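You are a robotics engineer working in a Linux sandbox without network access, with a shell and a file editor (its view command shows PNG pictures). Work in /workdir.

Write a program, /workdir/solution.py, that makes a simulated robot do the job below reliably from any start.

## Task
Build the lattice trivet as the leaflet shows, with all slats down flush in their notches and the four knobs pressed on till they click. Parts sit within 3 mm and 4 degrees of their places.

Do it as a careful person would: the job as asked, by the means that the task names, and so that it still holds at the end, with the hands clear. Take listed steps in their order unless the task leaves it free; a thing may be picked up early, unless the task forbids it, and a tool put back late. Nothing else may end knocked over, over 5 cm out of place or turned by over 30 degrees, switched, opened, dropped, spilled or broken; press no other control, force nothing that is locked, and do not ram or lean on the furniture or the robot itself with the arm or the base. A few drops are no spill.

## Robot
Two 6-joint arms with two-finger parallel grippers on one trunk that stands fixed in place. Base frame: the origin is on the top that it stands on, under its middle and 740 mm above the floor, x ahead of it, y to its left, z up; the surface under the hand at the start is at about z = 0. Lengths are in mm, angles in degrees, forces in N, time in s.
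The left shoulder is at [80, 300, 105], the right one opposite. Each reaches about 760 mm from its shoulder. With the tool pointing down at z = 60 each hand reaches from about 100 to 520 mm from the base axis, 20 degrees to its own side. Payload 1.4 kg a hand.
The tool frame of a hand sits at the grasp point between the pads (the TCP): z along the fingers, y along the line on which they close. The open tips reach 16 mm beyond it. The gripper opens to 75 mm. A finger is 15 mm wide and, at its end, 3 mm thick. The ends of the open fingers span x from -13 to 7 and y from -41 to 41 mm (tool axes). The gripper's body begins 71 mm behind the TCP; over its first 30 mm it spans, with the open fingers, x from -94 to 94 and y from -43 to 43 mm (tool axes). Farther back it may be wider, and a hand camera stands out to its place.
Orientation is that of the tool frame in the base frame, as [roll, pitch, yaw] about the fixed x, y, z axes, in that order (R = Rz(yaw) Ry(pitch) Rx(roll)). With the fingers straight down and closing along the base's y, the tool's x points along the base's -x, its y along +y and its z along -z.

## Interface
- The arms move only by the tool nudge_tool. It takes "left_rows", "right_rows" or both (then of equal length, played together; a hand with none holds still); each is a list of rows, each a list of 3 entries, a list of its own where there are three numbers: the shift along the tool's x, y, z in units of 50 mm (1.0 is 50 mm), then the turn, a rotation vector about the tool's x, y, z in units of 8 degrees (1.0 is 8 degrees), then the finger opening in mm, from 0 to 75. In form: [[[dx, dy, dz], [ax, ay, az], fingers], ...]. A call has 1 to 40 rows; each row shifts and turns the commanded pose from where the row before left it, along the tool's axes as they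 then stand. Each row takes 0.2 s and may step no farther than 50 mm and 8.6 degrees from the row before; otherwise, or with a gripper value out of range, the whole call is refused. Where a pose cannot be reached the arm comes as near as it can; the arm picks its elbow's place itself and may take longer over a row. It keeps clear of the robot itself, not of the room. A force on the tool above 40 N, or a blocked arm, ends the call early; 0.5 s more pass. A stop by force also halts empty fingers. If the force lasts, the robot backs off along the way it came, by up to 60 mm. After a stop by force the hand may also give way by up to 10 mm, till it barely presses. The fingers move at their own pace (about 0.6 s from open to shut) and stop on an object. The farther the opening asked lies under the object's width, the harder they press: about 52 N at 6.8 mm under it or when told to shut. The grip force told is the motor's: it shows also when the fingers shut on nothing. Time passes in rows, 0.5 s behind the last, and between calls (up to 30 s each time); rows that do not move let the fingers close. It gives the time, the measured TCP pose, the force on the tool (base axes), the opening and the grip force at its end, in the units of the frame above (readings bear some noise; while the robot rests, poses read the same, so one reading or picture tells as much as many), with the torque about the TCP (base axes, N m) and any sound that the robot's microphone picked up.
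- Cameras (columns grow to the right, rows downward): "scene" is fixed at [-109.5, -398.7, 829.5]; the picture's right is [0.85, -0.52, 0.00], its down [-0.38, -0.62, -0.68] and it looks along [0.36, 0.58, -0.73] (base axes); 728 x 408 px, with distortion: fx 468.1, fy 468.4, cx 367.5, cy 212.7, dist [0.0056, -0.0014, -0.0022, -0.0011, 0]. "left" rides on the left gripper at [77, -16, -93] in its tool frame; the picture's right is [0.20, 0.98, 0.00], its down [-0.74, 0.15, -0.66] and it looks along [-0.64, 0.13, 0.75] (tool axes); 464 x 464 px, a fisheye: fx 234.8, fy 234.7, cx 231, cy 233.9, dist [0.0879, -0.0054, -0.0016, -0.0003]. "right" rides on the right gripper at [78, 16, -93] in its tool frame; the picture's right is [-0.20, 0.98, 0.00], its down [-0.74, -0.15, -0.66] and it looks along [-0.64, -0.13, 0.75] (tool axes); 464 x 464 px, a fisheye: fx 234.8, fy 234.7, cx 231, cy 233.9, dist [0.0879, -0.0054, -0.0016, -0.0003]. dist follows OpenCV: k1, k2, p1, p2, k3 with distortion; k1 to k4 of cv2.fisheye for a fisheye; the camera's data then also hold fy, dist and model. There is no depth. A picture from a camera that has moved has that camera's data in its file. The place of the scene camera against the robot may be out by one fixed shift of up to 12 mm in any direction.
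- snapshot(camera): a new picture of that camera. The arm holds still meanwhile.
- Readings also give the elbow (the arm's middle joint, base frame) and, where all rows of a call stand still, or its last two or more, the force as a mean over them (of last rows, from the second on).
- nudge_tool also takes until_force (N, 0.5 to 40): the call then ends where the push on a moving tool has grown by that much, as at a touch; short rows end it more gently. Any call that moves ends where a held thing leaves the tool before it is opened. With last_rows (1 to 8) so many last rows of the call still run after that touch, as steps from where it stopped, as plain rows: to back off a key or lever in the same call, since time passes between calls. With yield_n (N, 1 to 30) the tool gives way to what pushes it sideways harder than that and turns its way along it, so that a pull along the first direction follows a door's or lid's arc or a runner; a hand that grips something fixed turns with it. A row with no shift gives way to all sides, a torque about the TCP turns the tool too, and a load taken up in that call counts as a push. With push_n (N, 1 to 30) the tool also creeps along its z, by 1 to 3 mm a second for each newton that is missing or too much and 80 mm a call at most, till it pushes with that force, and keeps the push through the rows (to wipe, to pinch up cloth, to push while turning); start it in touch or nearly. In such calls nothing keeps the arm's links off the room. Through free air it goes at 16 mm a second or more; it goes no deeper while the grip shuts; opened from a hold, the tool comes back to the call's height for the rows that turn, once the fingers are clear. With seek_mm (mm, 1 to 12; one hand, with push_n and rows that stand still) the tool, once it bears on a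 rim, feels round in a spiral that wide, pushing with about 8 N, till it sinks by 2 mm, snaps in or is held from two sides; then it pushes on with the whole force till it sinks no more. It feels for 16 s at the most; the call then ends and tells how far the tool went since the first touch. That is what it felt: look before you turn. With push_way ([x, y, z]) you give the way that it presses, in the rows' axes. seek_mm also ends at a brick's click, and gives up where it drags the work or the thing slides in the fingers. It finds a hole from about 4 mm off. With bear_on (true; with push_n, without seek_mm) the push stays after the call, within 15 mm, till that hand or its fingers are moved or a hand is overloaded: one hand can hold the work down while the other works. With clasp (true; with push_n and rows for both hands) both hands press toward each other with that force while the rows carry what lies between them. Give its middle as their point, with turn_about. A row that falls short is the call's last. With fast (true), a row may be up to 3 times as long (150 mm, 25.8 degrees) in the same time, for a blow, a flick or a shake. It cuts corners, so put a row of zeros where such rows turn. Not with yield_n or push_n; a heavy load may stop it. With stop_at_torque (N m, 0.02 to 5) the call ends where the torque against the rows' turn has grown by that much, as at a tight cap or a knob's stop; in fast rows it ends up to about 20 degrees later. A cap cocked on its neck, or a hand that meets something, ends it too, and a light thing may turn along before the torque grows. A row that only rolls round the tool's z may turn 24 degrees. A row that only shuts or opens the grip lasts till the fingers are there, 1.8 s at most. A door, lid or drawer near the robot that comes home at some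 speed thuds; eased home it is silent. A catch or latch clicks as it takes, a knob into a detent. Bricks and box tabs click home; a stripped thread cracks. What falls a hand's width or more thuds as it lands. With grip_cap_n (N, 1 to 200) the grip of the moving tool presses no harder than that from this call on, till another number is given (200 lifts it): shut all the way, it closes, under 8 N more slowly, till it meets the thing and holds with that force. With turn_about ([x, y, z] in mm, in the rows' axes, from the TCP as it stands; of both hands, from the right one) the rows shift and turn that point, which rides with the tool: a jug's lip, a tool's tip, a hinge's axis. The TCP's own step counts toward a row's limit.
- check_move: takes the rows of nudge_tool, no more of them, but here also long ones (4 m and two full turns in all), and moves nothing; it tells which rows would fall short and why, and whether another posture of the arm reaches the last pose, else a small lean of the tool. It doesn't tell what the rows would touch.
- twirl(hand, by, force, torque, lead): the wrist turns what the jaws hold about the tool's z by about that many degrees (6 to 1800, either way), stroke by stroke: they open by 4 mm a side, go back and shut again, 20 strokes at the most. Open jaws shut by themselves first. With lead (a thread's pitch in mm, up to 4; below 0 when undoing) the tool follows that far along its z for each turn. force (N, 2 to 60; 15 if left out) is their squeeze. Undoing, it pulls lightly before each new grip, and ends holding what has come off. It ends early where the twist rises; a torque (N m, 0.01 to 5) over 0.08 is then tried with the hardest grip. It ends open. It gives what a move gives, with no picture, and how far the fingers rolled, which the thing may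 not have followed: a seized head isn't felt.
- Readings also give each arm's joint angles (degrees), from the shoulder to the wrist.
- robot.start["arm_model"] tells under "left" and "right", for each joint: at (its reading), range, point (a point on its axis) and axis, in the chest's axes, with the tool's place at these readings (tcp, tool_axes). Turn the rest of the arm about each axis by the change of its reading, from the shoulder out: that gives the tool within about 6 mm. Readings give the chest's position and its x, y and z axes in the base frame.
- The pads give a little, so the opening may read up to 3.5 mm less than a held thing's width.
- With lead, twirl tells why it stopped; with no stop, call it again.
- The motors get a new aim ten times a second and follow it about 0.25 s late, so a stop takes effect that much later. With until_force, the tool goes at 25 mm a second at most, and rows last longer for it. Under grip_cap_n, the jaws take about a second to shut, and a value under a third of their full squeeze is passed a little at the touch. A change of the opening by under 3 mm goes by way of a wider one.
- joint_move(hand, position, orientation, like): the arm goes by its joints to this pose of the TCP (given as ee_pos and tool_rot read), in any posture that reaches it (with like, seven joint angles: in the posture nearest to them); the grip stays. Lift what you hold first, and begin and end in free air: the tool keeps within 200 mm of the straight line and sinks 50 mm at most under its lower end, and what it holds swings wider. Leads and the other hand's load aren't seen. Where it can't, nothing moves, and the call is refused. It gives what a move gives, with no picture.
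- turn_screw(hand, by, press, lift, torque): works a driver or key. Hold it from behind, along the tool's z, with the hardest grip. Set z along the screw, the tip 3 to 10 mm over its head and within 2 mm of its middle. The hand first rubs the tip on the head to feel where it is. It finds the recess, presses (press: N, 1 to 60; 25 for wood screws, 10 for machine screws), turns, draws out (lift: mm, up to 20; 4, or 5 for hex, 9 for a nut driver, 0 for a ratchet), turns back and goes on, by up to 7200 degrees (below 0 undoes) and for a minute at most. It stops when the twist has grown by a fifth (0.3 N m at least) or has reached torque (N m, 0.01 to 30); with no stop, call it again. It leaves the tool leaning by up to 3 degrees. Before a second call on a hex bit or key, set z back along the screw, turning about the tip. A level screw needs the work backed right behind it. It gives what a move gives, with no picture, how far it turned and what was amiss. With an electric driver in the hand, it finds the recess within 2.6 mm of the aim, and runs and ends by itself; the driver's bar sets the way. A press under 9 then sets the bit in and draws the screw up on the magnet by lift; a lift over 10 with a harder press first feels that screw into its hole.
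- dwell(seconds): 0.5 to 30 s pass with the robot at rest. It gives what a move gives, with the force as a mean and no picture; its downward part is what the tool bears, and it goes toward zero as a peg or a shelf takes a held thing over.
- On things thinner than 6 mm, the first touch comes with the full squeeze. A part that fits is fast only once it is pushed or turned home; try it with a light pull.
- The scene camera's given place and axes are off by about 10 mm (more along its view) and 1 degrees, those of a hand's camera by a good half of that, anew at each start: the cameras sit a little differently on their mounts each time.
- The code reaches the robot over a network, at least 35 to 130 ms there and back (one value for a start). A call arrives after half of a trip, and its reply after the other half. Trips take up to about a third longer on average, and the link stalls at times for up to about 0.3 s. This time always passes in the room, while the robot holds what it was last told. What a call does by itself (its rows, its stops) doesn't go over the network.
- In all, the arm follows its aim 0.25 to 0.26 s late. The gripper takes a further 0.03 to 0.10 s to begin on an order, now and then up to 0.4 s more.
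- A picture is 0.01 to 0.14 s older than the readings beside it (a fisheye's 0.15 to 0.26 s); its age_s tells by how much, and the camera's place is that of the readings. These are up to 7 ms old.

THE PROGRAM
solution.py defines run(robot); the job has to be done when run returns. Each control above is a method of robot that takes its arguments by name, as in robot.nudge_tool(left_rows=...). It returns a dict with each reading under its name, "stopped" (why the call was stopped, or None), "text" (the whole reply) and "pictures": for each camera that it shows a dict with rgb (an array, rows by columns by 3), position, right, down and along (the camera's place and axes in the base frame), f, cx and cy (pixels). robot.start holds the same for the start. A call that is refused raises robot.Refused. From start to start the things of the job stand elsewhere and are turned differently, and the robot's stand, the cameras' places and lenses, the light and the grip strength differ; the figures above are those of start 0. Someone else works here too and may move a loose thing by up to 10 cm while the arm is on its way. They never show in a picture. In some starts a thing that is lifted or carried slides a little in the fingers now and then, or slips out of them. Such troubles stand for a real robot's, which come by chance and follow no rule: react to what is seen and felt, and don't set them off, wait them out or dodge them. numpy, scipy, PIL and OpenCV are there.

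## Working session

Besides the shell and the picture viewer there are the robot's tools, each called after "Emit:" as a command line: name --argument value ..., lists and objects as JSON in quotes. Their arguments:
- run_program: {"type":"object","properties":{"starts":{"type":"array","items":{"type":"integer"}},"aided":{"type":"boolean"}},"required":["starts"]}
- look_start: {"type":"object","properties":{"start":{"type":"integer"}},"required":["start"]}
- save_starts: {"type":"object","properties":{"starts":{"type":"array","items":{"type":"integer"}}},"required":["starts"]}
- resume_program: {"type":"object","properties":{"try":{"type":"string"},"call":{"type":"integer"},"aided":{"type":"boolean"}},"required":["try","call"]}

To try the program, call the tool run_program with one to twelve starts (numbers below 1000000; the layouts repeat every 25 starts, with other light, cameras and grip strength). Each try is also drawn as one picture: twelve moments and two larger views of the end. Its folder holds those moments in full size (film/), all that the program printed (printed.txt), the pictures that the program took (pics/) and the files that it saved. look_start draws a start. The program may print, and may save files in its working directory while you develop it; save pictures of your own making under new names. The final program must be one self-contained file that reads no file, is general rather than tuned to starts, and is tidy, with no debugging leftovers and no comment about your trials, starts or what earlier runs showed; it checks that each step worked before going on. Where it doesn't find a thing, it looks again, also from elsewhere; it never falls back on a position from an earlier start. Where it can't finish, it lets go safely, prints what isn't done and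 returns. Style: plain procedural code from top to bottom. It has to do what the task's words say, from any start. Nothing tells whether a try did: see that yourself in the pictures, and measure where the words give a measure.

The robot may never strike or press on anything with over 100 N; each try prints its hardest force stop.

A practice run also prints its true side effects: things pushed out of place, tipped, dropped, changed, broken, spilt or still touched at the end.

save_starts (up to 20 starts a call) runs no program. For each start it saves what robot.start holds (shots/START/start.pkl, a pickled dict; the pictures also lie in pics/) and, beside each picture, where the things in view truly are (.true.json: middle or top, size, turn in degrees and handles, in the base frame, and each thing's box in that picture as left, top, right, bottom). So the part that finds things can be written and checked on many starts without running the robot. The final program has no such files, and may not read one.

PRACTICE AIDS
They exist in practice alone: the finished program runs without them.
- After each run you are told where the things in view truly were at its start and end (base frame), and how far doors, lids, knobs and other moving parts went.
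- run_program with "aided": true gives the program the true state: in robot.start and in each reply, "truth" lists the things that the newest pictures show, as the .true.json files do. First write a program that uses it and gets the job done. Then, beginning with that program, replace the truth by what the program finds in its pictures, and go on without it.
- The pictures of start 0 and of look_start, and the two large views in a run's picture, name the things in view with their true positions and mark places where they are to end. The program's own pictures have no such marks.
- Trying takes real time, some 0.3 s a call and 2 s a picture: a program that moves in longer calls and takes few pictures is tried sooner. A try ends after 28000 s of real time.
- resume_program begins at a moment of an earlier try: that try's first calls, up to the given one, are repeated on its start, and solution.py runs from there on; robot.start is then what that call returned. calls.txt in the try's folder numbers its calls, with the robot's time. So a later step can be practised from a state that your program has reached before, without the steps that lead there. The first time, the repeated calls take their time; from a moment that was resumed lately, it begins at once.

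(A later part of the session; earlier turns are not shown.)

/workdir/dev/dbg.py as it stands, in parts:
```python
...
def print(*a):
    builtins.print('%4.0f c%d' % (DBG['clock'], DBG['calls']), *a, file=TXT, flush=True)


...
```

```bash
cd /workdir; cat dev/dbg.py; echo ------; cat dev/x_all.py; echo ------; cat dev/build.py dev/rl.py dev/ed.py dev/env.py; echo -----; cat dev/t33.py
```

```text
# ================================================================ practice only
import pickle, traceback, time, copy, builtins
np.set_printoptions(precision=2, suppress=True, linewidth=200)
LOG, DBG = [], {'clock': 0, 'n': 0, 'calls': 0, 'cell': None, 'pics': 0}
TXT = open('log.txt', 'w')


def print(*a):
    builtins.print('%4.0f c%d' % (DBG['clock'], DBG['calls']), *a, file=TXT, flush=True)


def note(tag, **kw):
    LOG.append((tag, copy.deepcopy(kw)))


def save_log():
    pickle.dump(LOG, open('log.pkl', 'wb'))


def slim(view):
    return {k: view[k] for k in ('pose', 'dist', 'model', 'f', 'fy', 'cx', 'cy', 'opening', 'id', 'read q') if k in view}


def state(cell):
    return {k: ({a: b for a, b in v.items() if a != 'robot'} if k in ('left', 'right') else v) for k, v in cell.items() if k not in ('map', 'weight')}


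class Spy:
    def __init__(self, robot):
        self.robot, self.start, self.Refused = robot, robot.start, robot.Refused

    def __getattr__(self, name):
        def call(**kw):
            DBG['calls'] += 1
            if DBG['clock'] > DBG.get('limit', 1500): raise RuntimeError('time is up')
            r = getattr(self.robot, name)(**kw)
            DBG['clock'] = r.get('clock', DBG['clock'])
            DBG['last'] = r
            if name == 'snapshot':
                p = r['pictures'][kw['camera']]
                p['id'] = DBG['pics'] = DBG['calls']
                cv2.imwrite('v%04d.png' % p['id'], p['rgb'][..., ::-1])
                if r.get('truth'): note('truth', id=p['id'], things=r['truth'])
            if name == 'check_move' and 'short' in r['text']: print('   check:', r['text'][-200:])
            keys = set(r) - DBG.setdefault('keys', set(self.start))
            if keys: print('   KEYS', {k: str(r[k])[:80] for k in keys}); DBG['keys'] |= keys
            if r.get('stopped'): print('   STOP', r['stopped'])
            extra = [l for l in r['text'].split('\n') if any(w in l.lower() for w in ('sound', 'click', 'thud', 'heard', 'short', 'left the', 'seek', 'sank', 'slip', 'microphone'))]
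            if extra and name != 'check_move': print('   TEXT', extra)
            return r
        return call


def traced(name, after):
    f = globals().get(name)
    if f is None: return

    def g(*a, **k):
        t = time.process_time()
        try:
            r = f(*a, **k)
        except Trouble as e:
            print(name, 'TROUBLE', e)
            raise
        DBG['cpu'] = time.process_time() - t
        after(r, *a, **k)
        return r
    globals()[name] = g


def place_text(T):
    return '(%.0f,%.0f,%.0f)' % (*T[:2, 3], yaw_of(T))


def grip_text(g):
    return 'x%d/l%d' % (round((g @ [-2.5, 0, 9, 1])[0]), round(gap(inv(DOWN) @ g)[4]))


def _follow(r, arm, path, free=True):
    print('   move', len(path), 'z%.0f' % tool_pose(arm, arm['goal'])[2, 3], 'miss', gap(arm['pose'], tool_pose(arm, arm['goal'])), 'F', r[arm['name'] + '_contact_force'], 'w', arm['width'])
    note('move', id=DBG['calls'], arm=arm['name'], path=np.array(path), q=arm['q'], lag=arm['lag'], free=free)


def _fit(r, view, outline, T, spread, reaches=None):
    if 'id' in view:
        pts = outline(inv(r[0])[:3, 3])[0]
        note('fit', view=slim(view), T0=T, T=r[0], hits=r[1], share=r[2], pts=pts.astype(np.float16))
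        print('      fit v%d n%d hits %d share %.2f' % (view['id'], len(pts), r[1], r[2]), gap(inv(T) @ r[0]))


def _state(r, cell, *a, **k):
    DBG['cell'] = cell
    note('state', id=DBG['calls'], cell=state(cell), map=(cell['map'] * 255).astype(np.uint8) if DBG.get('maps') else None)


def _list(r, cell):
    DBG['cell'] = cell
    print('   parts', ' '.join('%s%s%.2f' % (p['kind'][0], place_text(p['pose']), p['match']) for p in cell['parts']), 'cpu %.1f' % DBG['cpu'])
    im = (cell['map'] @ np.array([[60, 90, 60], [255, 255, 255], [0, 255, 255], [0, 128, 255], [255, 0, 0], [0, 0, 255]], np.float32)).astype(np.uint8)
    for p in cell['parts']:
        a, b = [tuple(int(v) for v in np.round((x[:2] - MAP[0, 0, :2]) / CELL)[::-1]) for x in p['spine'][[0, -1]]]
        cv2.line(im, a, b, (255, 0, 255), 1)
    cv2.imwrite('m%04d.png' % DBG['calls'], im[::-1, ::-1])


traced('follow', _follow)
traced('fit_outline', _fit)
traced('list_parts', _list)
traced('survey', lambda r, cell, arm: (print('KNOWN', arm['name'], arm['errors'], 'cam', gap(arm['camera'], arm['given camera']), 'frame', place_text(cell['frame']), 'leaflet', place_text(cell['leaflet']), 'cpu %.1f' % DBG['cpu']), _state(r, cell)))
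traced('plan_fetch', lambda p, cell, kind, place: print('PLAN', kind, p['arm']['name'], place_text(p['pose']), grip_text(p['grip']), 'cost %.0f' % p['cost'], p['final'], 'cpu %.1f' % DBG['cpu']))
traced('take', lambda *a: None)
traced('pick_up', lambda r, cell, plan, T: (print('TAKEN', plan['part']['kind'], plan['arm']['width'], gap(plan['arm']['load']['pose'], inv(plan['grip']))), _state(r, cell)))
traced('colour_share', lambda r, view, kind, T: print('      colour', kind, '%.2f seen %.2f' % r))
traced('see_both', lambda r, cell, place: (print('  MISS', r[1], 'frame', place_text(cell['frame']), 'load', gap(inv(cell['left']['load']['pose']), DOWN)), _state(r, cell)))
traced('see_placed', lambda r, cell, view, kind, place: (print('PLACED', kind, r and r[1]), _state(r, cell)))
traced('height_over', lambda r, arm, target: print('  HEIGHT %.1f' % r))
traced('put_down', lambda r, cell, arm, place: print('PUT'))
traced('build', lambda r, cell, kind, place: (print('BUILT' if r else 'FAILED', kind), _state(r, cell), save_log()))
traced('travel', lambda *a, **k: None)
_run = run


def run(robot):
    note('start', s=robot.start)
    try:
        (main if 'main' in globals() else _run)(Spy(robot))
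    except Exception:
        print(traceback.format_exc())
    finally:
        print('END cpu %.0f' % time.process_time())
        save_log()
------
DBG['limit'], ATTEMPTS = 880, 3
_plain_knob = fit_knob


def raw(arm, rows, **kw):
    r = arm['robot'].nudge_tool(left_rows=rows, **kw)
    take_reading(arm, r)
    print('   RAW', kw, r['text'].replace('\n', ' | '))
    return r


def fit_knob(cell, place):
    arm = cell['left']
    DBG['knobs'] = DBG.get('knobs', 0) + 1
    for _ in range(3):
        target = line_up(cell, place, PIN_HEIGHT)
        bring(arm, target, [[0, 0, 0]], 2)
        h = height_over(arm, target)
        target, miss = see_both(cell, place)
        if DBG['knobs'] % 4 == 3:
            way = list(arm['pose'][:3, :3].T @ [0, 0, -1])
            raw(arm, [[[0, 0, 0], [0, 0, 0], 0]] * 3, push_n=25, seek_mm=3, push_way=way)
            see_both(cell, place)
            arm['opening'] = GAPE['knob']
            raw(arm, [[[0, 0, 0], [0, 0, 0], 38]] * 3)
            raw(arm, [[list(-np.array(way) * .2), [0, 0, 0], 38]] * 5)
            arm['goal'] = arm['q']
            anchor(arm)
            return
        if h < PIN_HEIGHT - 2 or _ == 1:
            for depth in (8, 16, 24, 32):
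                reply = bring(arm, target, [[0, 0, -depth]], 3)
                h = height_over(arm, target)
                if 'click' in reply['text']:
                    print('   CLICK', reply['text'].replace('\n', ' | '))
                    break
            bring(arm, target, [[0, 0, h - 1]])
            see_both(cell, place)
            if 'click' in reply['text'] or h < 1:
                return
        bring(arm, target, [[0, 0, PIN_HEIGHT + 7]])
    raise Trouble('the knob does not go onto its pin')


def main(robot):
    cell = set_up(robot)
    first = tuple(robot.start['left_ee_pos']) in KNOBS_FIRST
    for kind, place in (JOBS[9:] + JOBS[:9] if first else JOBS):
        build(cell, kind, place)
    with suppress(Trouble):
        free_hands(cell, place)
    with suppress(Trouble):
        fold(cell, cell['left'])


KNOBS_FIRST = [(188.3, 629.8, 111.6), (158.5, 539.2, 124.6), (398.0, 294.0, 129.3), (397.3, 294.4, 126.4)]
------
import sys,glob
parts=[open(f).read().strip('\n') for f in sorted(glob.glob('dev/p[0-9]_*.py'))]
if len(sys.argv)>1:
    parts+=[open('dev/dbg.py').read()]+[open('dev/'+f).read() for f in sys.argv[1:]]
open('solution.py','w').write('\n\n\n'.join(parts)+'\n')
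# load a run's views
exec(open('dev/env.py').read())
class Run:
    def __init__(s,d):
        s.d='runs/'+d; s.LOG=pickle.load(open(s.d+'/log.pkl','rb'))
        s.states=[e for t,e in s.LOG if t=='state']; s.fits={}
        for t,e in s.LOG:
            if t=='fit': s.fits.setdefault(e['view']['id'],[]).append(e)
    def cell(s,i):
        c=[e for e in s.states if e['id']<=i]; return (c[-1] if c else s.states[0])['cell']
    def view(s,i,name='left'):
        v=dict(s.fits[i][0]['view']); v['rgb']=cv2.imread(s.d+'/v%04d.png'%i)[...,::-1].copy(); v['arm']=a=s.cell(i)[v.get('name',name)]
        v['open']=open_pixels(v,a['camera'],v['opening']); v['classes'],v['bright']=colour_classes(v); return v
def sub(f,*pairs):
    p='/workdir/dev/'+f; s=open(p).read()
    for a,b in pairs:
        assert s.count(a)>=1,(f,a); s=s.replace(a,b)
    open(p,'w').write(s)
def between(f,a,b,new):
    p='/workdir/dev/'+f; s=open(p).read(); i=s.index(a); j=s.index(b,i) if b else len(s)
    open(p,'w').write(s[:i]+new+s[j:])
import sys,glob,json,pickle,time; sys.path.insert(0,'dev')
for f in sorted(glob.glob('dev/p[0-9]_*.py')): exec(compile(open(f).read(),f,'exec'),globals())
from mont import mont
np.set_printoptions(precision=2, suppress=True, linewidth=200)
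def draw(view,uv,scale=2,col=(0,255,255),im=None):
    if im is None: im=cv2.resize(np.ascontiguousarray(view['rgb'][...,::-1]).astype(np.uint8),None,fx=scale,fy=scale,interpolation=cv2.INTER_CUBIC)
    for u,v in np.reshape(uv,(-1,2)):
        x,y=int(round((u+.5)*scale-.5)),int(round((v+.5)*scale-.5))
        if 0<=x<im.shape[1] and 0<=y<im.shape[0]: im[y,x]=col; im[y,min(x+1,im.shape[1]-1)]=col
    return im
def truth(n):
    th={}
    for k in (n%25,n%25+25):
        for f in glob.glob('shots/%d/pics/*.true.json'%k):
            for t in json.load(open(f))['things']: th[(t['name'],tuple(t['centre']))]=t
    for d in glob.glob('runs/011_start*'):
        if int(d.split('start')[1])%25==n%25:
            for tag,e in pickle.load(open(d+'/log.pkl','rb'))[:9]:
                for t in (e.get('truth') or []): th[(t['name'],tuple(t['centre']))]=t
    return list(th.values())
-----
__name__='x'; exec(open('dev/t28.py').read())
def egg(eye,R=10.7,A=13,Z=9,n=72):
    S=np.array([R,R,A]); sight=(eye-[0,0,Z])/S; ahead,sine=sight/norm(sight),1/norm(sight)
    across=np.cross(ahead,[0,1,0]); across/=norm(across); a=np.linspace(0,2*np.pi,n,endpoint=False)[:,None]
    sp=np.cos(a)*across+np.sin(a)*np.cross(ahead,across); U=sp*np.sqrt(1-sine**2)+ahead*sine; N=U/S; w=np.cross(ahead,sp)*S
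    return U*S+[0,0,Z],w/norm(w,axis=1)[:,None],N/norm(N,axis=1)[:,None]
def planes(v,T,keep):
    eye=inv(T)[:3,3]; pts,ways,N=egg(eye)
    px,nm,_=pixels_and_normals(v,T,pts,ways); off,st=nearest_edges(blurred(v['rgb'],.6),px,nm,2); e=px+nm*off[:,None]
    ok=(look_up(v['open'],px)>.99)&(st>keep)&(pts[:,2]>.5)
    ray=unproject(v,e)@T[:3,:3]; n2=np.cross(ray,ways); n2/=norm(n2,axis=1)[:,None]; n2*=np.sign((n2*N).sum(1))[:,None]
    return n2[ok],(n2@eye)[ok]
if __name__=='x':
  obs=[]
  for x in [x for x in pickle.load(open('/tmp/knobs.pkl','rb')) if x['tilt']==0]:
    v=x['view']; W=v['pose']@x['T']; e=v['pose'][:3,3]; c=W[:3,3]+[0,0,11]; z0=2.5-(norm(c[:2]-[60,300 if c[1]>-200 else -300])-110)/300*4.5
    c=e+(c-e)*(e[2]-10-z0)/(e[2]-c[2]); T=inv(v['pose'])@pose(c-[0,0,10])
    def up(e):
        p,w,N=egg(e); return p[N[:,2]>-.15],w[N[:,2]>-.15]
    T,h,s=fit_outline(v,up,T,[3,3,.01,.001,.001,.001])
    n,h=planes(v,T,22)
    if len(n)>25 and e[2]<160: obs.append((n,h,[9,9,.8],x['run'],x['id'],inv(T)[:3,3]))
  for d,i in [('1',367),('13',58),('13',140),('2',436),('20',56),('3',58)]:
    R=Run('015_start'+d); v=R.view(i); fr=max([e for e in R.fits[i] if len(e['pts'])>100],key=lambda e:e['hits']); kn=[e for e in R.fits[i] if len(e['pts'])<100][0]
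    P=min([fr['T']@level(x,y,0,28) for x,y in PINS],key=lambda P:norm(P[:3,3]-kn['T'][:3,3]))
    obs.append((*planes(v,P,15),[.25,.25,.25],d,i,inv(P)[:3,3]))
  print(len(obs))
  def res(x):
    R,A,Z=x[:3]; out=[]
    for (n,h,sp,*_),p in zip(obs,x[3:].reshape(-1,3)): out+=[np.arctan((h-n@(p+[0,0,Z])-norm(n*[R,R,A],axis=1))/.3)*.5,p/sp]
    return np.concatenate(out+[[(A+Z-22)/.3]])
  b=least_squares(res,np.r_[10.7,13,9,np.zeros(3*len(obs))]); print(b.x[:3]); P=b.x[3:].reshape(-1,3); print(P[:-6,2]); print(P[-6:])
  R,A,Z=b.x[:3]; el=np.concatenate([np.degrees(np.arcsin(o[0][:,2])) for o in obs]); r=np.concatenate([h-n@(p+[0,0,Z])-norm(n*[R,R,A],axis=1) for (n,h,*_),p in zip(obs,P)])
  for lo in range(-60,80,10):
    m=(el>=lo)&(el<lo+10)
    if m.any(): print(lo,m.sum(),np.percentile(r[m],[25,50,75]))
```

```bash
cd /workdir; cat dev/fake.py; cat dev/tk.py; cat dev/show.py
```

```text
# offline stand-in: python3 dev/fake.py LAYOUT [seed] [faults: m(ove) s(lide) d(rop) f(rame)]
import sys,os,pickle,glob,time,json
n=int(sys.argv[1]); seed=int(sys.argv[2]) if len(sys.argv)>2 else 0; faults=sys.argv[3] if len(sys.argv)>3 else ''
src=''.join(open(f).read()+'\n' for f in sorted(glob.glob('/workdir/dev/p[0-9]_*.py')))+open('/workdir/dev/dbg.py').read()
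for x in sys.argv[4:]: src+=open('/workdir/dev/'+x).read()
d='/tmp/fake/%d_%d%s'%(n,seed,faults); os.system('rm -rf '+d); os.makedirs(d); os.chdir(d); open('s.py','w').write(src)
exec(compile(src,d+'/s.py','exec'),globals())
rg=np.random.default_rng(seed*100+n)
LAY=pickle.load(open('/workdir/dev/lay.pkl','rb'))[n]
G=np.array([-.15,-.44]); BR={'table':140,'knob':200,'pale':175,'frame':85,'long':48,'red':45}
RGB={k:BR[k]*np.exp([G[0]+c[0],0,G[1]+c[1]]) for k,c in COLOURS.items()}
LIGHT=np.array([.35,.2,.9])
class Robot:
    class Refused(Exception): pass
    def __init__(s):
        s.start=pickle.load(open('/workdir/shots/%d/start.pkl'%n,'rb')); s.clock=0; s.pics=0
        s.arms={k:make_arm(s,k) for k in('left','right')}
        for k,a in s.arms.items():
            a['errors']=rg.normal(0,[.3,.4,.4,.6,1.8,1.8,.2,.3,.3]); a['camera']=a['given camera']@pose(rg.normal([0,0,9],2.5),rg.normal(0,.3,3)); a['held']=None; a['sound']=''
            p=s.start['pictures'][k]; v,u=np.indices((464,464)); x,y=(u-p['cx'])/p['f'],(v-p['cy'])/p['fy']; r=np.hypot(x,y)+1e-9
            th=np.linspace(0,1.7,400); th=np.interp(r,th*np.polyval([*p['dist'][3::-1],1],th**2),th)
            a['rays']=np.stack([np.sin(th)*x/r,np.sin(th)*y/r,np.cos(th)],-1).astype(np.float32); a['tp']=s.true(a,a['read q'])
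        s.frame=LAY['frame']; s.parts=[dict(kind=p['kind'],pose=p['pose'].copy(),inside=False) for p in LAY['parts']]; s.todo={f:rg.integers(0,13) for f in faults}; s.picks=0
    def true(s,a,q): return tool_pose(a,q+joint_errors(a,q))
    def reply(s,stopped=None):
        r={'stopped':stopped,'clock':s.clock,'text':'ok'}
        for k,a in s.arms.items():
            T=tool_pose(a,a['read q']); r['text']+=a['sound']; a['sound']=''
            r.update({k+'_ee_pos':list(T[:3,3].round(1)),k+'_tool_rot':list(Rotation.from_matrix(T[:3,:3]).as_euler('xyz',degrees=True).round(1)),k+'_grip_width':a['width'],k+'_contact_force':[0,0,round(a.get('F',0),1)]})
        return r
    def check_move(s,**k): return {'text':'fine'}
    def joint_move(s,hand,position,orientation,like):
        s.arms[hand]['aim']=pose(position,np.degrees(Rotation.from_euler('xyz',orientation,degrees=True).as_rotvec())); s.clock+=.9; return s.reply()
    def place_of(s,p,T):
        best=None
        for kind,pl in JOBS:
            if kind!=p['kind']: continue
            for h in (np.eye(4),HALF_TURN):
                t=s.frame@pl@h; m=gap(inv(t)@T)
                if kind=='knob': m[3:]=0
                if best is None or norm(m[:2])+abs(m[5])<norm(best[1][:2])+abs(best[1][5]): best=t,m
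        return best
    def support(s,p,T):
        t,m=s.place_of(p,T); k=p['kind']; rim=8 if k=='knob' else 20
        loc=apply(inv(s.frame)@T,grid(np.linspace(-.5,.5,21)*LENGTH[k],[0],[0]))
        if not((abs(loc[:,0])<128)&(abs(loc[:,1])<103)).any(): p['inside']=False; return T,max(0,-T[2,3])
        if m[2]>rim: p['inside']=False; return T,0
        if not p['inside']:
            p['inside']=(norm(m[:2])<1.3) if k=='knob' else (at_ends(k,m)[0]<1.5 and abs(m[0])<10)
            if not p['inside']: return T,rim-m[2]
        floor=0
        if k in('pale','red'):
            off=max([abs(s.place_of(o,o['pose'])[1][0]) for o in s.parts if o['kind']=='long' and o['inside']]+[0])
            if (abs(m[0])>1.7 and p.get('z',20)>9) or off>1.5: floor=10
        p['z']=max(m[2],floor)
        if k=='knob': return pose([*(t[:2,3]-T[:2,3]),0])@T,max(0,-m[2])
        return t@pose([m[0] if k=='long' or p['z']>9 else np.clip(m[0],-.5,.5),np.clip(m[1],-.3,.3),m[2]],[m[3],m[4],np.clip(m[5],-.05,.05)]),max(0,floor-m[2])
    def row(s,a,row):
        if norm(row[0])>1.001 or norm(row[1])>8.6/8: raise s.Refused('row too long %s'%row)
        a['aim']=a['aim']@pose(np.array(row[0])*50,np.array(row[1])*8); cmd,sp=solve(a,a['aim'])
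        if sp<-3: print('FAKE out of reach',sp)
        q=a.get('free',a['read q']); band=np.array([.55,.7,.7,.8,.9,.8]); e=cmd-q; moving=abs(e)>band+.12
        a['free']=q=np.where(moving,cmd-np.sign(e)*(band+rg.normal(0,.09,6)),q); T=s.true(a,q); a['F']=0; p=a['held']
        if p:
            P,up=s.support(p,T@a['rel']); p['pose']=raised(P,up); T=p['pose']@inv(a['rel']); a['F']=up*1.1; q=motor_angles(a,solve(a,T)[0])
            if p['kind']=='knob' and p['inside'] and a['F']>14 and not p.get('click') and s.place_of(p,p['pose'])[1][2]<1: p['click']=True; a['sound']=' a click'
        a['read q']=q; a['tp']=T; s.clock+=.2
        if p and p['pose'][2,3]>35 and rg.random()<.08:
            if s.todo.get('s',99)<s.picks: del s.todo['s']; a['rel']=pose([rg.normal(0,3),0,rg.normal(2,2)],[0,rg.normal(0,3)*(p['kind']!='knob'),0])@a['rel']; print('FAKE slide')
            if s.todo.get('d',99)<s.picks: del s.todo['d']; print('FAKE drop'); s.drop(a); a['width']=0; return 'the held thing left the tool'
        if not p and row[2]>0:
            near=min(s.parts,key=lambda o:norm(o['pose'][:3,3]-T[:3,3]))
            if s.todo.get('m',99)<=s.picks and T[2,3]<100 and norm(near['pose'][:3,3]-T[:3,3])<110 and not near['inside']:
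                for _ in range(200):
                    P=pose([*rg.uniform(-70,70,2),0])@near['pose']; sp=lambda k,P:apply(P,grid(np.linspace(-.5,.5,21)*LENGTH[k],[0],[0]))
                    if all(norm(sp(near['kind'],P)[:,None]-sp(o['kind'],o['pose']),axis=2).min()>25 for o in s.parts if o is not near) and s.support(dict(near),P)[1]==0 and apply(inv(LAY['leaflet']),sp(near['kind'],P))[:,0].max()<-15 and distance(s.arms['left'],sp(near['kind'],P)).min()>120: near['pose']=P; print('FAKE moved',near['kind']); del s.todo['m']; break
        if p and s.todo.get('f',99)<s.picks and 150<norm(T[:2,3]-s.frame[:2,3])<220:
            M=pose([*rg.uniform(-35,5,2),0]); s.frame=M@s.frame; del s.todo['f']; print('FAKE frame moved',M[:2,3])
            for o in s.parts:
                if o['inside']: o['pose']=M@o['pose']
        if p and row[2]>a['width']+1: s.drop(a)
        if not a['held']:
            for o in s.parts:
                w=22 if o['kind']=='knob' else 12; pad=apply(inv(o['pose'])@T,[[0,0,10]])[0]
                if row[2]<w<a['width'] and abs(pad[0])<LENGTH[o['kind']]/2-3 and 0<pad[2]<24 and abs(pad[1])<(a['width']-w)/2:
                    a['held']=o; a['rel']=between_pads(o['kind'],inv(T)@o['pose']); a['width']=w-.7; s.picks+=1; print('FAKE gripped at',pad); break
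            else: a['width']=row[2]
        pts=apply(T,hand_points(a,a['width']))
        if pts[:,2].min()<-2: print('FAKE hand in table',pts[:,2].min())
        if a['F']>40: return 'force'
    def drop(s,a):
        p=a['held']; a['held']=None; t,m=s.place_of(p,p['pose'])
        if p['inside'] and m[2]<19:
            P,up=s.support(p,t@pose([m[0],m[1],0])); p['pose']=raised(P,up)
        else:
            P=level(*p['pose'][:2,3],yaw_of(p['pose'])); print('FAKE released at height',p['pose'][2,3]); p['pose']=raised(P,28*(s.support(dict(p),P)[1]>0)); p['inside']=False
    def nudge_tool(s,left_rows=None,right_rows=None):
        a=s.arms['left' if left_rows else 'right']; s.clock+=.6; assert len(left_rows or right_rows)<=40; json.dumps(left_rows or right_rows)
        for row in left_rows or right_rows:
            why=s.row(a,row)
            if why: a['aim']=tool_pose(a,a['read q']); return s.reply(why)
        return s.reply()
    def snapshot(s,camera):
        a=s.arms[camera]; pic=dict(s.start['pictures'][camera]); C=a['tp']@a['camera']; view=dict(pic,pose=C); s.pics+=1
        D=a['rays']@C[:3,:3].T.astype(np.float32); eye=C[:3,3]; depth=np.where(D[...,2]<-.01,-eye[2]/np.minimum(D[...,2],-.01),1e5); im=np.where((depth<1100)[...,None],RGB['table'],[70,70,80]).astype(np.float32); isheld=np.zeros(depth.shape,bool)
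        def window(T,lo,hi):
            px=pixels_of(view,apply(T,grid(*[np.linspace(lo[i],hi[i],2+int((hi[i]-lo[i])/25)) for i in range(3)]))); u0,v0=np.clip(px.min(0)-3,0,464).astype(int); u1,v1=np.clip(px.max(0)+4,0,464).astype(int); return np.s_[v0:v1,u0:u1]
        def put(w,t,hit,N,col,held):
            hit=hit&(t<depth[w])&(t>0); depth[w][hit]=t[hit]; im[w][hit]=col*(.55+.45*np.clip(N[hit]@LIGHT,-.3,1))[:,None]; isheld[w][hit]=held
        def boxes(T,bs,col,held=False):
            e=apply(inv(T),[eye])[0].astype(np.float32)
            for lo,hi in np.float32(bs):
                w=window(T,lo,hi); d=D[w]@T[:3,:3].astype(np.float32)+1e-9
                if d.size==0: continue
                A,B=(lo-e)/d,(hi-e)/d; en=np.minimum(A,B); ex=np.maximum(A,B); t=np.maximum(np.maximum(en[...,0],en[...,1]),en[...,2])
                put(w,t,t<np.minimum(np.minimum(ex[...,0],ex[...,1]),ex[...,2]),(-np.sign(d)*(en==t[...,None]))@T[:3,:3].T,col,held)
        boxes(s.frame,FRAME['boxes'],RGB['frame']); boxes(LAY['leaflet']@SHEET,[[[0,-210,0],[2,210,297]]],RGB['knob']*1.2)
        for p in s.parts:
            if p['kind']!='knob': boxes(p['pose'],SHAPES[p['kind']]['boxes'],RGB[p['kind']],p is a['held']); continue
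            w=window(p['pose'],[-11,-11,0],[11,11,22]); c=apply(p['pose'],[[0,0,11]])[0]-eye; b=D[w]@c; disc=b*b-c@c+121; t=b-np.sqrt(disc.clip(0))
            put(w,t,disc>0,(D[w]*t[...,None]-c)/11*.5+[0,0,.5],RGB['knob'],p is a['held'])
        im2=im.copy()
        for side in(-1,1):
            f,b=finger_lines(a['width'],side); m=np.zeros((464*4,464*4),np.uint8)
            for i in range(5):
                c=np.vstack([f[i:i+2],b[i:i+2],f[i:i+2]*[1,0,1]+[0,side*a['width']/2,0]])
                cv2.fillPoly(m,[cv2.convexHull(np.round((project(view,apply(inv(a['camera']),c))+.5)*4-.5).astype(np.int32))],255)
            m=cv2.resize(m,(464,464),interpolation=cv2.INTER_AREA)[...,None]/255; im2=im2*(1-m)+m*25
        im2[isheld]=im[isheld]; pic['rgb']=np.clip(blurred(im2,.7)+rg.normal(0,1.5,im.shape),0,255).astype(np.uint8); s.clock+=.15
        return {'pictures':{camera:pic},'text':'','stopped':None}
R=Robot(); t=time.time()
def _true_err(kind,T,view):
    a=R.arms[view['arm']['name']]; Tt=a['tp']@a['camera']@inv(view['pose'])@T
    c=[gap(inv(p['pose']@h)@Tt) for p in R.parts if p['kind']==kind for h in (np.eye(4),HALF_TURN)]
    m=min(c,key=lambda m:norm(m)); return m*([1]*3+[kind!='knob']*3)
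traced('measure',lambda r,view,kind,*a: r is not None and print('  TRUE measure',_true_err(kind,r,view)))
traced('see_load',lambda r,view: print('  TRUE load',_true_err(view['arm']['load']['kind'],r,view)))
traced('see_placed',lambda r,cell,view,kind,place: r is not None and print('  TRUE placed',_true_err(kind,r[0],view)))
traced('survey',lambda r,cell,arm: print('  TRUE errors',R.arms[arm['name']]['errors'],'camera err',gap(arm['camera'],R.arms[arm['name']]['camera']),'frame err',gap(cell['frame'],R.frame)))
if os.environ.get('JOBS'): JOBS_ALL=JOBS; _run=lambda robot:[build(c,*j) for c in [set_up(robot)] for j in eval(os.environ['JOBS'])]
run(R)
ok=[p['inside'] and norm(R.place_of(p,p['pose'])[1][:3])<2 for p in R.parts]
builtins.print('layout',n,faults,'done %d/13'%sum(ok),'clock %.0f pics %d cpu %.0f'%(R.clock,R.pics,time.time()-t),'|',os.popen("grep -h 'FAKE [hosdmf]\\|part: \\|Error' log.txt | cut -c1-90 | head -8 | tr '\\n' ';'").read())
# tk.py RUN [name] : truth of the knobs over time (only changes)
import pickle,sys
L=pickle.load(open('runs/%s/log.pkl'%sys.argv[1],'rb')); nm=sys.argv[2] if len(sys.argv)>2 else 'knob'; seen=set()
for t,e in L:
    if t=='truth':
        out=[]
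        for x in e['things']:
            if nm in x['name']:
                k=(tuple(x['centre']),x['tilt'],tuple(x['size']))
                if k not in seen: seen.add(k); out.append('%s t%s y%s %s'%([int(v) for v in x['centre']],x['tilt'],int(x['yaw']),[int(v) for v in x['size']]))
        if out: print(e['id'],' | '.join(out))
# show.py RUN id id ... : overlays of the fits
exec(open('dev/env.py').read())
d=sys.argv[1]; LOG=pickle.load(open('runs/%s/log.pkl'%d,'rb')); ims=[]
sc=2 if len(sys.argv)<=6 else 1
for i in map(int,sys.argv[2:]):
    rgb=cv2.imread('runs/%s/v%04d.png'%(d,i))[...,::-1]; im=draw({'rgb':rgb},[],sc); k=0
    for tag,e in LOG:
        if tag=='fit' and e['view']['id']==i:
            im=draw(None,project(e['view'],apply(e['T'],e['pts'].astype(float)))[::2 if sc==1 else 1],sc,[(0,255,255),(255,255,0),(255,0,255),(0,255,0),(0,0,255)][k%5],im); k+=1
    ims.append(im)
mont(ims,2 if sc==2 else 4,'dev/a.png',1,sys.argv[2:])
```

```bash
cd /workdir; sed -n '/ c170 /,/ c215 /p' runs/015_start21/log.txt | grep -v '      fit\|colour' | cut -c1-210 | head -70; python3 dev/tk.py 015_start21 leaflet; python3 dev/tk.py 015_start21 frame
```

```text
 345 c170    move 7 z47 miss [-0.17  0.75  0.   -0.12  0.31  0.14] F [2.0, 2.0, 0.5] w 28.1
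 348 c172    move 9 z22 miss [ 1.13  0.55 -0.9  -0.1   0.21 -0.01] F [0.0, 0.3, -0.8] w 28.1
 353 c174    move 7 z71 miss [ 0.58 -0.69  0.67 -0.08  0.18  0.09] F [1.4, 1.1, -0.2] w 11.4
 353 c174 TAKEN long 11.4 [ 1.1  -0.   -0.98  0.   -0.22 -0.  ]
 359 c176    move 24 z71 miss [ 0.89 -0.12 -1.24  0.6  -0.29 -0.17] F [1.2, -1.2, -0.1] w 11.4
 360 c178 see_both TROUBLE the part is not in the fingers as it should be
 360 c178 long part: the part is not in the fingers as it should be
 363 c180    move 7 z71 miss [-0.01  1.36  0.68  0.08 -0.24 -0.07] F [0.5, 0.9, 0.3] w 11.4
 363 c181    parts p(295,-80,7)0.64 p(258,-175,0)0.55 p(245,-128,0)0.49 r(310,-32,178)0.78 k(390,305,0)1.21 k(392,428,0)1.19 k(410,488,0)1.17 k(398,352,0)1.13 cpu 0.8
 370 c183    move 20 z71 miss [ 1.7   0.7  -0.55  0.21  0.33 -0.05] F [3.6, 2.0, -0.2] w 11.4
 370 c184    parts p(295,-80,7)0.64 p(258,-175,0)0.55 p(245,-128,0)0.49 r(310,-32,178)0.78 k(390,305,0)1.21 k(392,428,0)1.19 k(410,488,0)1.17 k(398,352,0)1.13 cpu 0.8
 374 c185    move 8 z31 miss [-0.39  0.64 -0.18  0.2   0.67 -0.05] F [1.1, 0.3, -1.7] w 11.4
 376 c186    move 5 z18 miss [ 0.95  0.65  2.07  0.23  0.27 -0.15] F [2.6, 0.7, 2.7] w 11.4
 380 c188    move 6 z70 miss [ 2.11  1.1   2.49  0.48 -0.43  0.05] F [1.7, -1.5, 0.2] w 28.4
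 380 c188    parts l(255,352,15)1.24 p(295,-80,7)0.64 p(258,-175,0)0.55 p(245,-128,0)0.49 r(310,-32,178)0.78 k(390,305,0)1.21 k(392,428,0)1.19 k(410,488,0)1.17 k(398,352,0)1.13 cpu 1.0
 380 c188 PUT
 380 c188 PLAN long left (255,352,15) x-19/l5 cost 3 True cpu 0.0
 384 c190    move 5 z72 miss [-0.41  0.32  0.33  0.45  0.05  0.09] F [-1.6, 0.1, -1.5] w 28.4
 384 c191    parts l(260,355,15)0.65 p(295,-80,7)0.64 p(258,-175,0)0.55 p(245,-128,0)0.49 r(310,-32,178)0.78 k(390,305,0)1.21 k(392,428,0)1.19 k(410,488,0)1.17 k(398,352,0)1.13 cpu 1.0
 384 c191 PLAN long left (260,355,15) x-19/l0 cost 8 True cpu 0.0
 389 c192    move 9 z47 miss [-0.31 -0.07  0.93  0.31 -0.25  0.23] F [-1.4, -1.0, 0.0] w 28.4
 392 c194    move 7 z21 miss [-1.1  -0.68  0.38  0.13  0.17 -0.05] F [-1.2, 0.5, -0.8] w 28.4
 396 c196    move 7 z71 miss [ 0.77  0.31 -0.33  0.05  0.11  0.15] F [2.8, 0.4, 0.3] w 11.2
 396 c196 TAKEN long 11.2 [-1.28 -0.    0.34  0.   -0.12 -0.  ]
 402 c198    move 24 z72 miss [-0.71 -3.56 -0.29 -0.52  0.36 -0.09] F [1.1, -0.5, 0.1] w 11.2
 403 c200   MISS [-6.61 60.3  40.24  0.13  0.21 14.82] frame (236,124,73) load [-22.66   0.14  21.68  -0.11  -0.22   0.12]
 403 c200 long part: the frame has been moved
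 403 c200 FAILED long
 410 c202    move 15 z72 miss [ 0.2  -1.31 -0.93 -0.14  0.34 -0.  ] F [0.2, 0.3, -1.1] w 11.2
 411 c204   MISS [ 2.15 -0.24 38.8  -0.05 -0.68 -0.1 ] frame (234,123,73) load [-22.67  -0.05  21.97   0.23   0.47   0.23]
 415 c205    move 7 z57 miss [ 0.71 -0.08 -1.07  0.1   0.    0.1 ] F [0.9, -1.0, 0.9] w 11.2
 415 c206   MISS [ 0.99  1.25 24.    0.04 -0.26  0.29] frame (234,122,73) load [-22.68  -0.26  22.     0.38   0.84   0.17]
 419 c207    move 7 z57 miss [ 0.2   0.48 -1.22 -0.03 -0.26  0.09] F [-1.4, 1.9, -0.3] w 11.2
 419 c208   MISS [ 0.62  0.37 24.29 -0.03 -0.46  0.08] frame (233,123,73) load [-22.68  -0.3   22.     0.4    0.95   0.16]
 422 c209    move 5 z44 miss [ 1.02 -0.7   6.26 -0.38 -0.48  0.1 ] F [0.5, -0.2, 5.9] w 11.2
 422 c209   HEIGHT 18.5
 422 c210   MISS [ 1.4   0.06 18.78  0.02 -1.45 -0.02] frame (233,122,73) load [-22.68  -0.4   22.33   0.3    1.86   0.2 ]
 425 c211    move 4 z64 miss [ 1.38 -0.88 -1.35  0.21  0.05  0.19] F [1.8, -3.0, 0.7] w 11.2
 425 c212   MISS [ 2.72 -1.23 30.23  0.06 -1.28  0.03] frame (234,123,73) load [-22.77  -0.28  22.49   0.4    1.77   0.31]
 429 c213    move 7 z58 miss [ 0.94 -1.44  0.09 -0.16 -0.13  0.05] F [-0.5, -0.4, 0.4] w 11.2
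 429 c214   MISS [ 1.74 -0.39 24.94 -0.16 -0.01  0.22] frame (233,122,73) load [-22.74  -0.32  22.43   0.41   1.7    0.23]
 432 c215    move 7 z58 miss [-1.61  1.67  0.82  0.13 -0.03 -0.  ] F [0.0, 0.7, 0.3] w 11.2
13 [540, 188, 133] t0 y-89 [420, 193, 265]
178 [456, -163, 133] t0 y-42 [420, 193, 265]
240 [469, -151, 133] t0 y-45 [420, 193, 265]
247 [412, -249, 161] t29 y-40 [420, 193, 265]
250 [327, -338, 103] t87 y-45 [420, 193, 265]
253 [336, -331, 36] t120 y-52 [420, 193, 265]
287 [336, -332, 36] t120 y-52 [420, 193, 265]
290 [336, -331, 37] t118 y-52 [420, 193, 265]
322 [341, -324, 48] t110 y-52 [420, 193, 265]
325 [348, -295, 40] t114 y-58 [420, 193, 265]
328 [348, -295, 40] t113 y-58 [420, 193, 265]
368 [350, -292, 41] t112 y-59 [420, 193, 265]
371 [370, -225, 35] t114 y-60 [420, 193, 265]
374 [372, -217, 35] t115 y-60 [420, 193, 265]
7 [296, 124, 18] t0 y-92 [250, 200, 36]
178 [233, 119, 18] t0 y-107 [250, 200, 36]
371 [233, 121, 18] t0 y-107 [250, 200, 36]
374 [230, 127, 18] t0 y-107 [250, 200, 36]
```

```bash
cd /workdir; for s in 23 2 8; do echo == $s; grep -v '      fit\|colour\|   move\|   parts\|MISS\|HEIGHT' runs/015_start$s/log.txt | cut -c1-150 | grep -v 'PLAN\|TAKEN\|PLACED\|KEYS' | head -36; done
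```

```text
== 23
  53 c31 KNOWN left [ 0.02  0.3  -0.86  0.82  0.2   1.89 -0.27  0.18  0.1 ] cam [ 2.   -6.1   4.92 -0.08  0.26 -0.45] frame (328,194,40) leaflet (502,
 118 c57 BUILT long
 156 c77 BUILT long
 206 c101 PUT
 269 c134 BUILT long
 274 c137 take TROUBLE what looked like a long part is none
 274 c137 long part: what looked like a long part is none
 293 c146 pick_up TROUBLE a pose is out of reach
 293 c146 take TROUBLE a pose is out of reach
 293 c146 long part: a pose is out of reach
 293 c146 long part: a pose is out of reach
 293 c146 FAILED long
 293 c147    check:  the arm would meet the robot's body; short by 7.0 mm and 0.0 degrees; no clear posture reaches the last pose from here; it does w
 293 c148    check:  the arm would meet the robot's body; short by 7.0 mm and 0.0 degrees; no clear posture reaches the last pose from here; it does w
 293 c149    check:  the arm would meet the robot's body; short by 7.0 mm and 0.0 degrees; no clear posture reaches the last pose from here; it does w
 293 c150    check:  the arm would meet the robot's body; short by 7.0 mm and 0.0 degrees; no clear posture reaches the last pose from here; it does w
 293 c151    check:  the arm would meet the robot's body; short by 7.0 mm and 0.0 degrees; no clear posture reaches the last pose from here; it does w
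 293 c152    check:  the arm would meet the robot's body; short by 8.0 mm and 0.0 degrees; no clear posture reaches the last pose from here; it does w
 293 c153    check:  the arm would meet the robot's body; short by 9.0 mm and 0.0 degrees; no clear posture reaches the last pose from here; it does w
 293 c154    check:  the arm would meet the robot's body; short by 7.0 mm and 0.0 degrees; no clear posture reaches the last pose from here; it does w
 293 c154 travel TROUBLE there is no free way
 293 c154 pale part: there is no free way
 293 c154 pale part: a pose is out of reach
 293 c154 pale part: a pose is out of reach
 293 c154 FAILED pale
 360 c188 pale part: the long slat does not go into its notches
 380 c196 PUT
 421 c218 BUILT pale
 457 c238 BUILT pale
 510 c266 BUILT red
 561 c291 BUILT red
 603 c313 see_both TROUBLE the part is not in the fingers as it should be
 603 c313 knob part: the part is not in the fingers as it should be
 620 c321 PUT
 634 c328 pick_up TROUBLE the fingers closed to 0.0 mm
 634 c328 take TROUBLE the fingers closed to 0.0 mm
== 2
  52 c31 KNOWN left [-0.01  0.22 -1.05 -2.14 -0.32 -0.67 -0.24  0.25 -0.02] cam [ 1.27  5.34  2.56 -0.12  0.01 -0.3 ] frame (357,180,48) leaflet (564,
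  77 c36 take TROUBLE the long part has gone
  77 c36 long part: the long part has gone
 178 c93 BUILT long
 222 c117 BUILT long
 268 c141 PUT
 311 c165 BUILT long
 415 c221 BUILT long
 449 c241 BUILT pale
 486 c263 BUILT pale
 526 c285 BUILT pale
 564 c307 BUILT red
 603 c329 BUILT red
 668 c364 knob part: the knob does not go onto its pin
 673 c368 put_down TROUBLE there is no free spot on the table
 673 c368 knob part: there is no free spot on the table
 673 c368 put_down TROUBLE there is no free spot on the table
 673 c368 knob part: there is no free spot on the table
 673 c368 FAILED knob
 732 c400    check: left hand would fall short: row 15, 16, 17 (row 15: the arm would meet the robot's body; short by 10.0 mm and 1.0 degrees; no clea
 732 c401    check: left hand would fall short: row 18, 19, 20, 21, 22, 23, 24, 25, 26 (row 18: the arm would meet the robot's body; short by 7.0 mm a
 732 c402    check: left hand would fall short: row 18, 19, 20, 21, 22, 23, 24, 25, 26 (row 18: the arm would meet the robot's body; short by 7.0 mm a
 732 c403    check: left hand would fall short: row 20, 21, 22, 23, 24, 25, 26, 27, 28 (row 20: the arm would meet the robot's body; short by 8.0 mm a
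 732 c404    check: left hand would fall short: row 20, 21, 22, 23, 24, 25, 26, 27, 28 (row 20: the arm would meet the robot's body; short by 8.0 mm a
 732 c405    check: left hand would fall short: row 20, 21, 22, 23, 24, 25, 26, 27, 28 (row 20: the arm would meet the robot's body; short by 9.0 mm a
 732 c406    check: left hand would fall short: row 19, 20, 21, 22, 23, 24, 25, 26, 27 (row 19: the arm would meet the robot's body; short by 11.0 mm 
 732 c407    check: left hand would fall short: row 20, 21, 22, 23, 24, 25, 26, 27, 28 (row 20: the arm would meet the robot's body; short by 9.0 mm a
 732 c407 travel TROUBLE there is no free way
 732 c407 knob part: there is no free way
 786 c430    STOP stopped in row 3 (left hand): it sank and bears again, or is held from two sides; the commanded pose is now the measured one
 786 c430    TEXT ['stopped in row 3 (left hand): it sank and bears again, or is held from two sides; the commanded pose is now the measured one']
 786 c430    RAW {'push_n': 25, 'seek_mm': 3, 'push_way': [np.float64(-0.26172517254298605), np.float64(0.0008530763573710761), np.float64(0.965142065
 788 c432    TEXT ['heard: snap']
 788 c432    RAW {} clock: 788.1 | left_ee_pos: [489.1, 205.9, 44.6] | left_tool_rot: [-177.7, -18.8, 65.0] | left_contact_force: [1.6, -1.0, 0.5] | l
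 790 c433    RAW {} clock: 789.6 | left_ee_pos: [490.1, 203.9, 85.0] | left_tool_rot: [-176.8, -18.9, 64.7] | left_contact_force: [-2.8, 1.5, -2.5] | 
 792 c436 BUILT knob
== 8
  52 c31 KNOWN left [-0.1  -0.15 -1.52 -3.08 -1.7  -2.77 -1.08  0.23  0.73] cam [ 5.33 -2.75 -5.51  0.02  0.2  -0.3 ] frame (272,177,83) leaflet (478,
 109 c51 BUILT long
 153 c71 BUILT long
 208 c97 BUILT long
 208 c97 plan_fetch TROUBLE no long part is in sight and within reach
 208 c97 long part: no long part is in sight and within reach
 252 c123 KNOWN left [-0.04 -0.41 -0.01 -3.34 -1.31 -0.9   0.06  0.12  0.44] cam [ 5.33 -2.75 -5.51  0.02  0.2  -0.3 ] frame (265,177,85) leaflet (474
 306 c145 BUILT long
 346 c167 BUILT pale
 395 c195 BUILT pale
 476 c239 BUILT pale
 540 c275 BUILT red
 563 c292 survey TROUBLE the right camera does not show the frame
 563 c292 red part: the right camera does not show the frame
 612 c321 KNOWN left [-0.02  0.3  -1.17 -3.48 -1.85 -2.65 -0.6   0.51  0.11] cam [ 5.33 -2.75 -5.51  0.02  0.2  -0.3 ] frame (273,175,83) leaflet (482
 645 c338 KNOWN right [-0.92  0.47 -0.65  1.51  1.34 -7.44 -0.48  0.13 -0.08] cam [-4.46  3.99  2.39  0.5  -0.4   0.02] frame (273,175,83) leaflet (48
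 688 c354 PUT
 734 c378 BUILT red
 748 c385 pick_up TROUBLE the fingers closed to 0.0 mm
 748 c385 take TROUBLE the fingers closed to 0.0 mm
 748 c385 knob part: the fingers closed to 0.0 mm
 845 c440 FAILED knob
 898 c459    RAW {'push_n': 25, 'seek_mm': 3, 'push_way': [np.float64(-0.009593360725542833), np.float64(-0.005626216849504992), np.float64(0.99993815
 898 c460 Traceback (most recent call last):
  File "solution.py", line 1626, in run
    (main if 'main' in globals() else _run)(Spy(robot))
    ~~~~~~~~~~~~~~~~~~~~~~~~~~~~~~~~~~~~~~~^^^^^^^^^^^^
  File "solution.py", line 1683, in main
    build(cell, kind, place)
    ~~~~~^^^^^^^^^^^^^^^^^^^
  File "solution.py", line 1561, in g
    r = f(*a, **k)
  File "solution.py", line 1473, in build
    (fit_knob if kind == 'knob' else fit_slat)(cell, carry_over(cell, place))
    ~~~~~~~~~~~~~~~~~~~~~~~~~~~~~~~~~~~~~~~~~~^^^^^^^^^^^^^^^^^^^^^^^^^^^^^^^
  File "solution.py", line 1657, in fit_knob
```

```bash
cd /workdir; sed -n '/ c140 /,/ c178 /p' runs/015_start21/log.txt | grep -v '      fit\|colour' | cut -c1-170 | head -50; python3 - <<'E'
import pickle
L=pickle.load(open('runs/015_start21/log.pkl','rb'))
for t,e in L:
    if t=='truth' and 120<e['id']<185:
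        print(e['id'],[(x['name'][:7],[int(v) for v in x['centre']],int(x['yaw'])) for x in e['things'] if 'leaf' in x['name'] or 'frame' in x['name']])
E
```

```text
 290 c140    parts p(295,-80,7)0.64 p(258,-175,0)0.55 p(245,-128,0)0.49 r(310,-32,178)0.78 k(398,352,0)1.24 k(398,428,0)1.19 k(412,490,0)1.17 k(392,305,0)1.15 cpu 0.8
 298 c142    move 25 z72 miss [-1.69  0.07 -2.81 -0.19  0.37  0.33] F [1.3, 1.4, -0.2] w 11.3
 298 c143    parts p(295,-80,7)0.64 p(258,-175,0)0.55 p(245,-128,0)0.49 r(310,-32,178)0.78 k(398,352,0)1.24 k(398,428,0)1.19 k(412,490,0)1.17 k(392,305,0)1.15 cpu 0.7
 303 c145    move 11 z72 miss [ 0.38 -0.06  1.56  0.36 -0.46 -0.27] F [-1.4, -2.4, -0.4] w 11.3
 303 c146    parts p(295,-80,7)0.64 p(258,-175,0)0.55 p(245,-128,0)0.49 r(310,-32,178)0.78 k(398,352,0)1.24 k(408,488,0)1.23 k(390,428,0)1.21 k(392,305,0)1.15 cpu 0.6
 307 c148    move 6 z72 miss [ 0.26 -0.54  1.78  0.16 -0.32  0.15] F [-1.7, -1.5, -0.9] w 11.3
 307 c149    parts p(295,-80,7)0.64 p(258,-175,0)0.55 p(245,-128,0)0.49 r(310,-32,178)0.78 k(405,488,0)1.28 k(390,428,0)1.25 k(398,352,0)1.24 k(392,305,0)1.15 cpu 0.8
 311 c150    move 8 z32 miss [-1.85 -1.34 -1.9   0.01 -0.18  0.15] F [-1.2, -1.4, -0.7] w 11.3
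 313 c151    move 5 z19 miss [-1.28 -0.77  3.47 -0.07 -0.11  0.15] F [2.3, 2.2, 3.6] w 11.3
 317 c153    move 6 z70 miss [-1.18 -2.17 -4.43 -0.69  0.54  0.14] F [1.7, 1.1, 0.5] w 28.0
 317 c153    parts l(288,528,45)1.29 p(295,-80,7)0.64 p(258,-175,0)0.55 p(245,-128,0)0.49 r(310,-32,178)0.78 k(405,488,0)1.28 k(390,428,0)1.25 k(398,352,0)1.24 k(392,305,
 317 c153 PUT
 317 c153 PLAN long left (288,528,45) x-19/l0 cost 1 True cpu 0.0
 321 c155    move 7 z72 miss [-1.43 -0.79 -2.52 -0.52  0.25  0.05] F [0.8, 0.1, 0.5] w 28.0
 321 c156    parts l(288,528,45)1.00 p(295,-80,7)0.64 p(258,-175,0)0.55 p(245,-128,0)0.49 r(310,-32,178)0.78 k(398,352,0)1.24 k(390,430,0)1.23 k(405,490,0)1.22 k(392,305,
 321 c156 PLAN long left (288,528,45) x-19/l0 cost 0 True cpu 0.0
 325 c157    move 4 z47 miss [-1.54  0.07 -1.54 -0.18  0.06  0.15] F [0.2, 0.8, 0.7] w 28.0
 328 c159    move 7 z23 miss [-2.03  0.16 -0.78 -0.18  0.23 -0.02] F [0.4, 0.3, -0.1] w 28.0
 332 c161    move 7 z71 miss [-0.67  0.61 -1.58 -0.17  0.35  0.08] F [1.5, 2.6, 0.0] w 10.6
 332 c161 TAKEN long 10.6 [-1.42  0.   -0.9   0.   -0.29 -0.  ]
 334 c163    KEYS {'stopped in row 8 (left hand)': 'the held thing left the tool; the commanded pose is now the measured one'}
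 334 c163    STOP stopped in row 8 (left hand): the held thing left the tool; the commanded pose is now the measured one
 334 c163    TEXT ['stopped in row 8 (left hand): the held thing left the tool; the commanded pose is now the measured one']
 335 c164 follow TROUBLE the move was stopped: stopped in row 8 (left hand): the held thing left the tool; the commanded pose is now the measured one
 335 c164 travel TROUBLE the move was stopped: stopped in row 8 (left hand): the held thing left the tool; the commanded pose is now the measured one
 335 c164 long part: the move was stopped: stopped in row 8 (left hand): the held thing left the tool; the commanded pose is now the measured one
 336 c166    parts l(215,442,45)0.45 p(295,-80,7)0.64 p(258,-175,0)0.55 p(245,-128,0)0.49 r(310,-32,178)0.78 k(390,430,0)1.23 k(398,352,0)1.22 k(390,305,0)1.21 k(410,488,
 336 c166 PLAN long left (215,442,45) x-19/l0 cost 14 True cpu 0.0
 341 c168    move 7 z72 miss [ 2.45  1.12  1.51  0.31 -0.13  0.25] F [0.7, -0.1, 0.4] w 28.1
 341 c169    parts l(222,452,45)0.54 p(295,-80,7)0.64 p(258,-175,0)0.55 p(245,-128,0)0.49 r(310,-32,178)0.78 k(390,305,0)1.21 k(392,428,0)1.19 k(410,488,0)1.17 k(398,352,
 341 c169 PLAN long left (222,452,45) x-19/l0 cost 11 True cpu 0.0
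 345 c170    move 7 z47 miss [-0.17  0.75  0.   -0.12  0.31  0.14] F [2.0, 2.0, 0.5] w 28.1
 348 c172    move 9 z22 miss [ 1.13  0.55 -0.9  -0.1   0.21 -0.01] F [0.0, 0.3, -0.8] w 28.1
 353 c174    move 7 z71 miss [ 0.58 -0.69  0.67 -0.08  0.18  0.09] F [1.4, 1.1, -0.2] w 11.4
 353 c174 TAKEN long 11.4 [ 1.1  -0.   -0.98  0.   -0.22 -0.  ]
 359 c176    move 24 z71 miss [ 0.89 -0.12 -1.24  0.6  -0.29 -0.17] F [1.2, -1.2, -0.1] w 11.4
122 [('trivet ', [296, 124, 18], -92), ('leaflet', [540, 188, 133], -89)]
124 [('trivet ', [296, 124, 18], -92), ('leaflet', [540, 188, 133], -89)]
126 [('trivet ', [296, 124, 18], -92), ('leaflet', [540, 188, 133], -89)]
129 [('trivet ', [296, 124, 18], -92), ('leaflet', [540, 188, 133], -89)]
132 [('trivet ', [296, 124, 18], -92), ('leaflet', [540, 188, 133], -89)]
134 [('trivet ', [296, 124, 18], -92), ('leaflet', [540, 188, 133], -89)]
140 [('trivet ', [296, 124, 18], -92)]
143 [('trivet ', [296, 124, 18], -92), ('leaflet', [540, 188, 133], -89)]
146 [('trivet ', [296, 124, 18], -92), ('leaflet', [540, 188, 133], -89)]
149 [('trivet ', [296, 124, 18], -92), ('leaflet', [540, 188, 133], -89)]
156 [('trivet ', [296, 124, 18], -92), ('leaflet', [540, 188, 133], -89)]
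158 [('trivet ', [296, 124, 18], -92), ('leaflet', [540, 188, 133], -89)]
166 [('trivet ', [296, 124, 18], -92), ('leaflet', [540, 188, 133], -89)]
169 [('trivet ', [296, 124, 18], -92), ('leaflet', [540, 188, 133], -89)]
171 [('trivet ', [296, 124, 18], -92), ('leaflet', [540, 188, 133], -89)]
178 [('trivet ', [233, 119, 18], -107), ('leaflet', [456, -163, 133], -42)]
181 [('trivet ', [233, 119, 18], -107), ('leaflet', [456, -163, 133], -42)]
184 [('trivet ', [233, 119, 18], -107), ('leaflet', [456, -163, 133], -42)]
```

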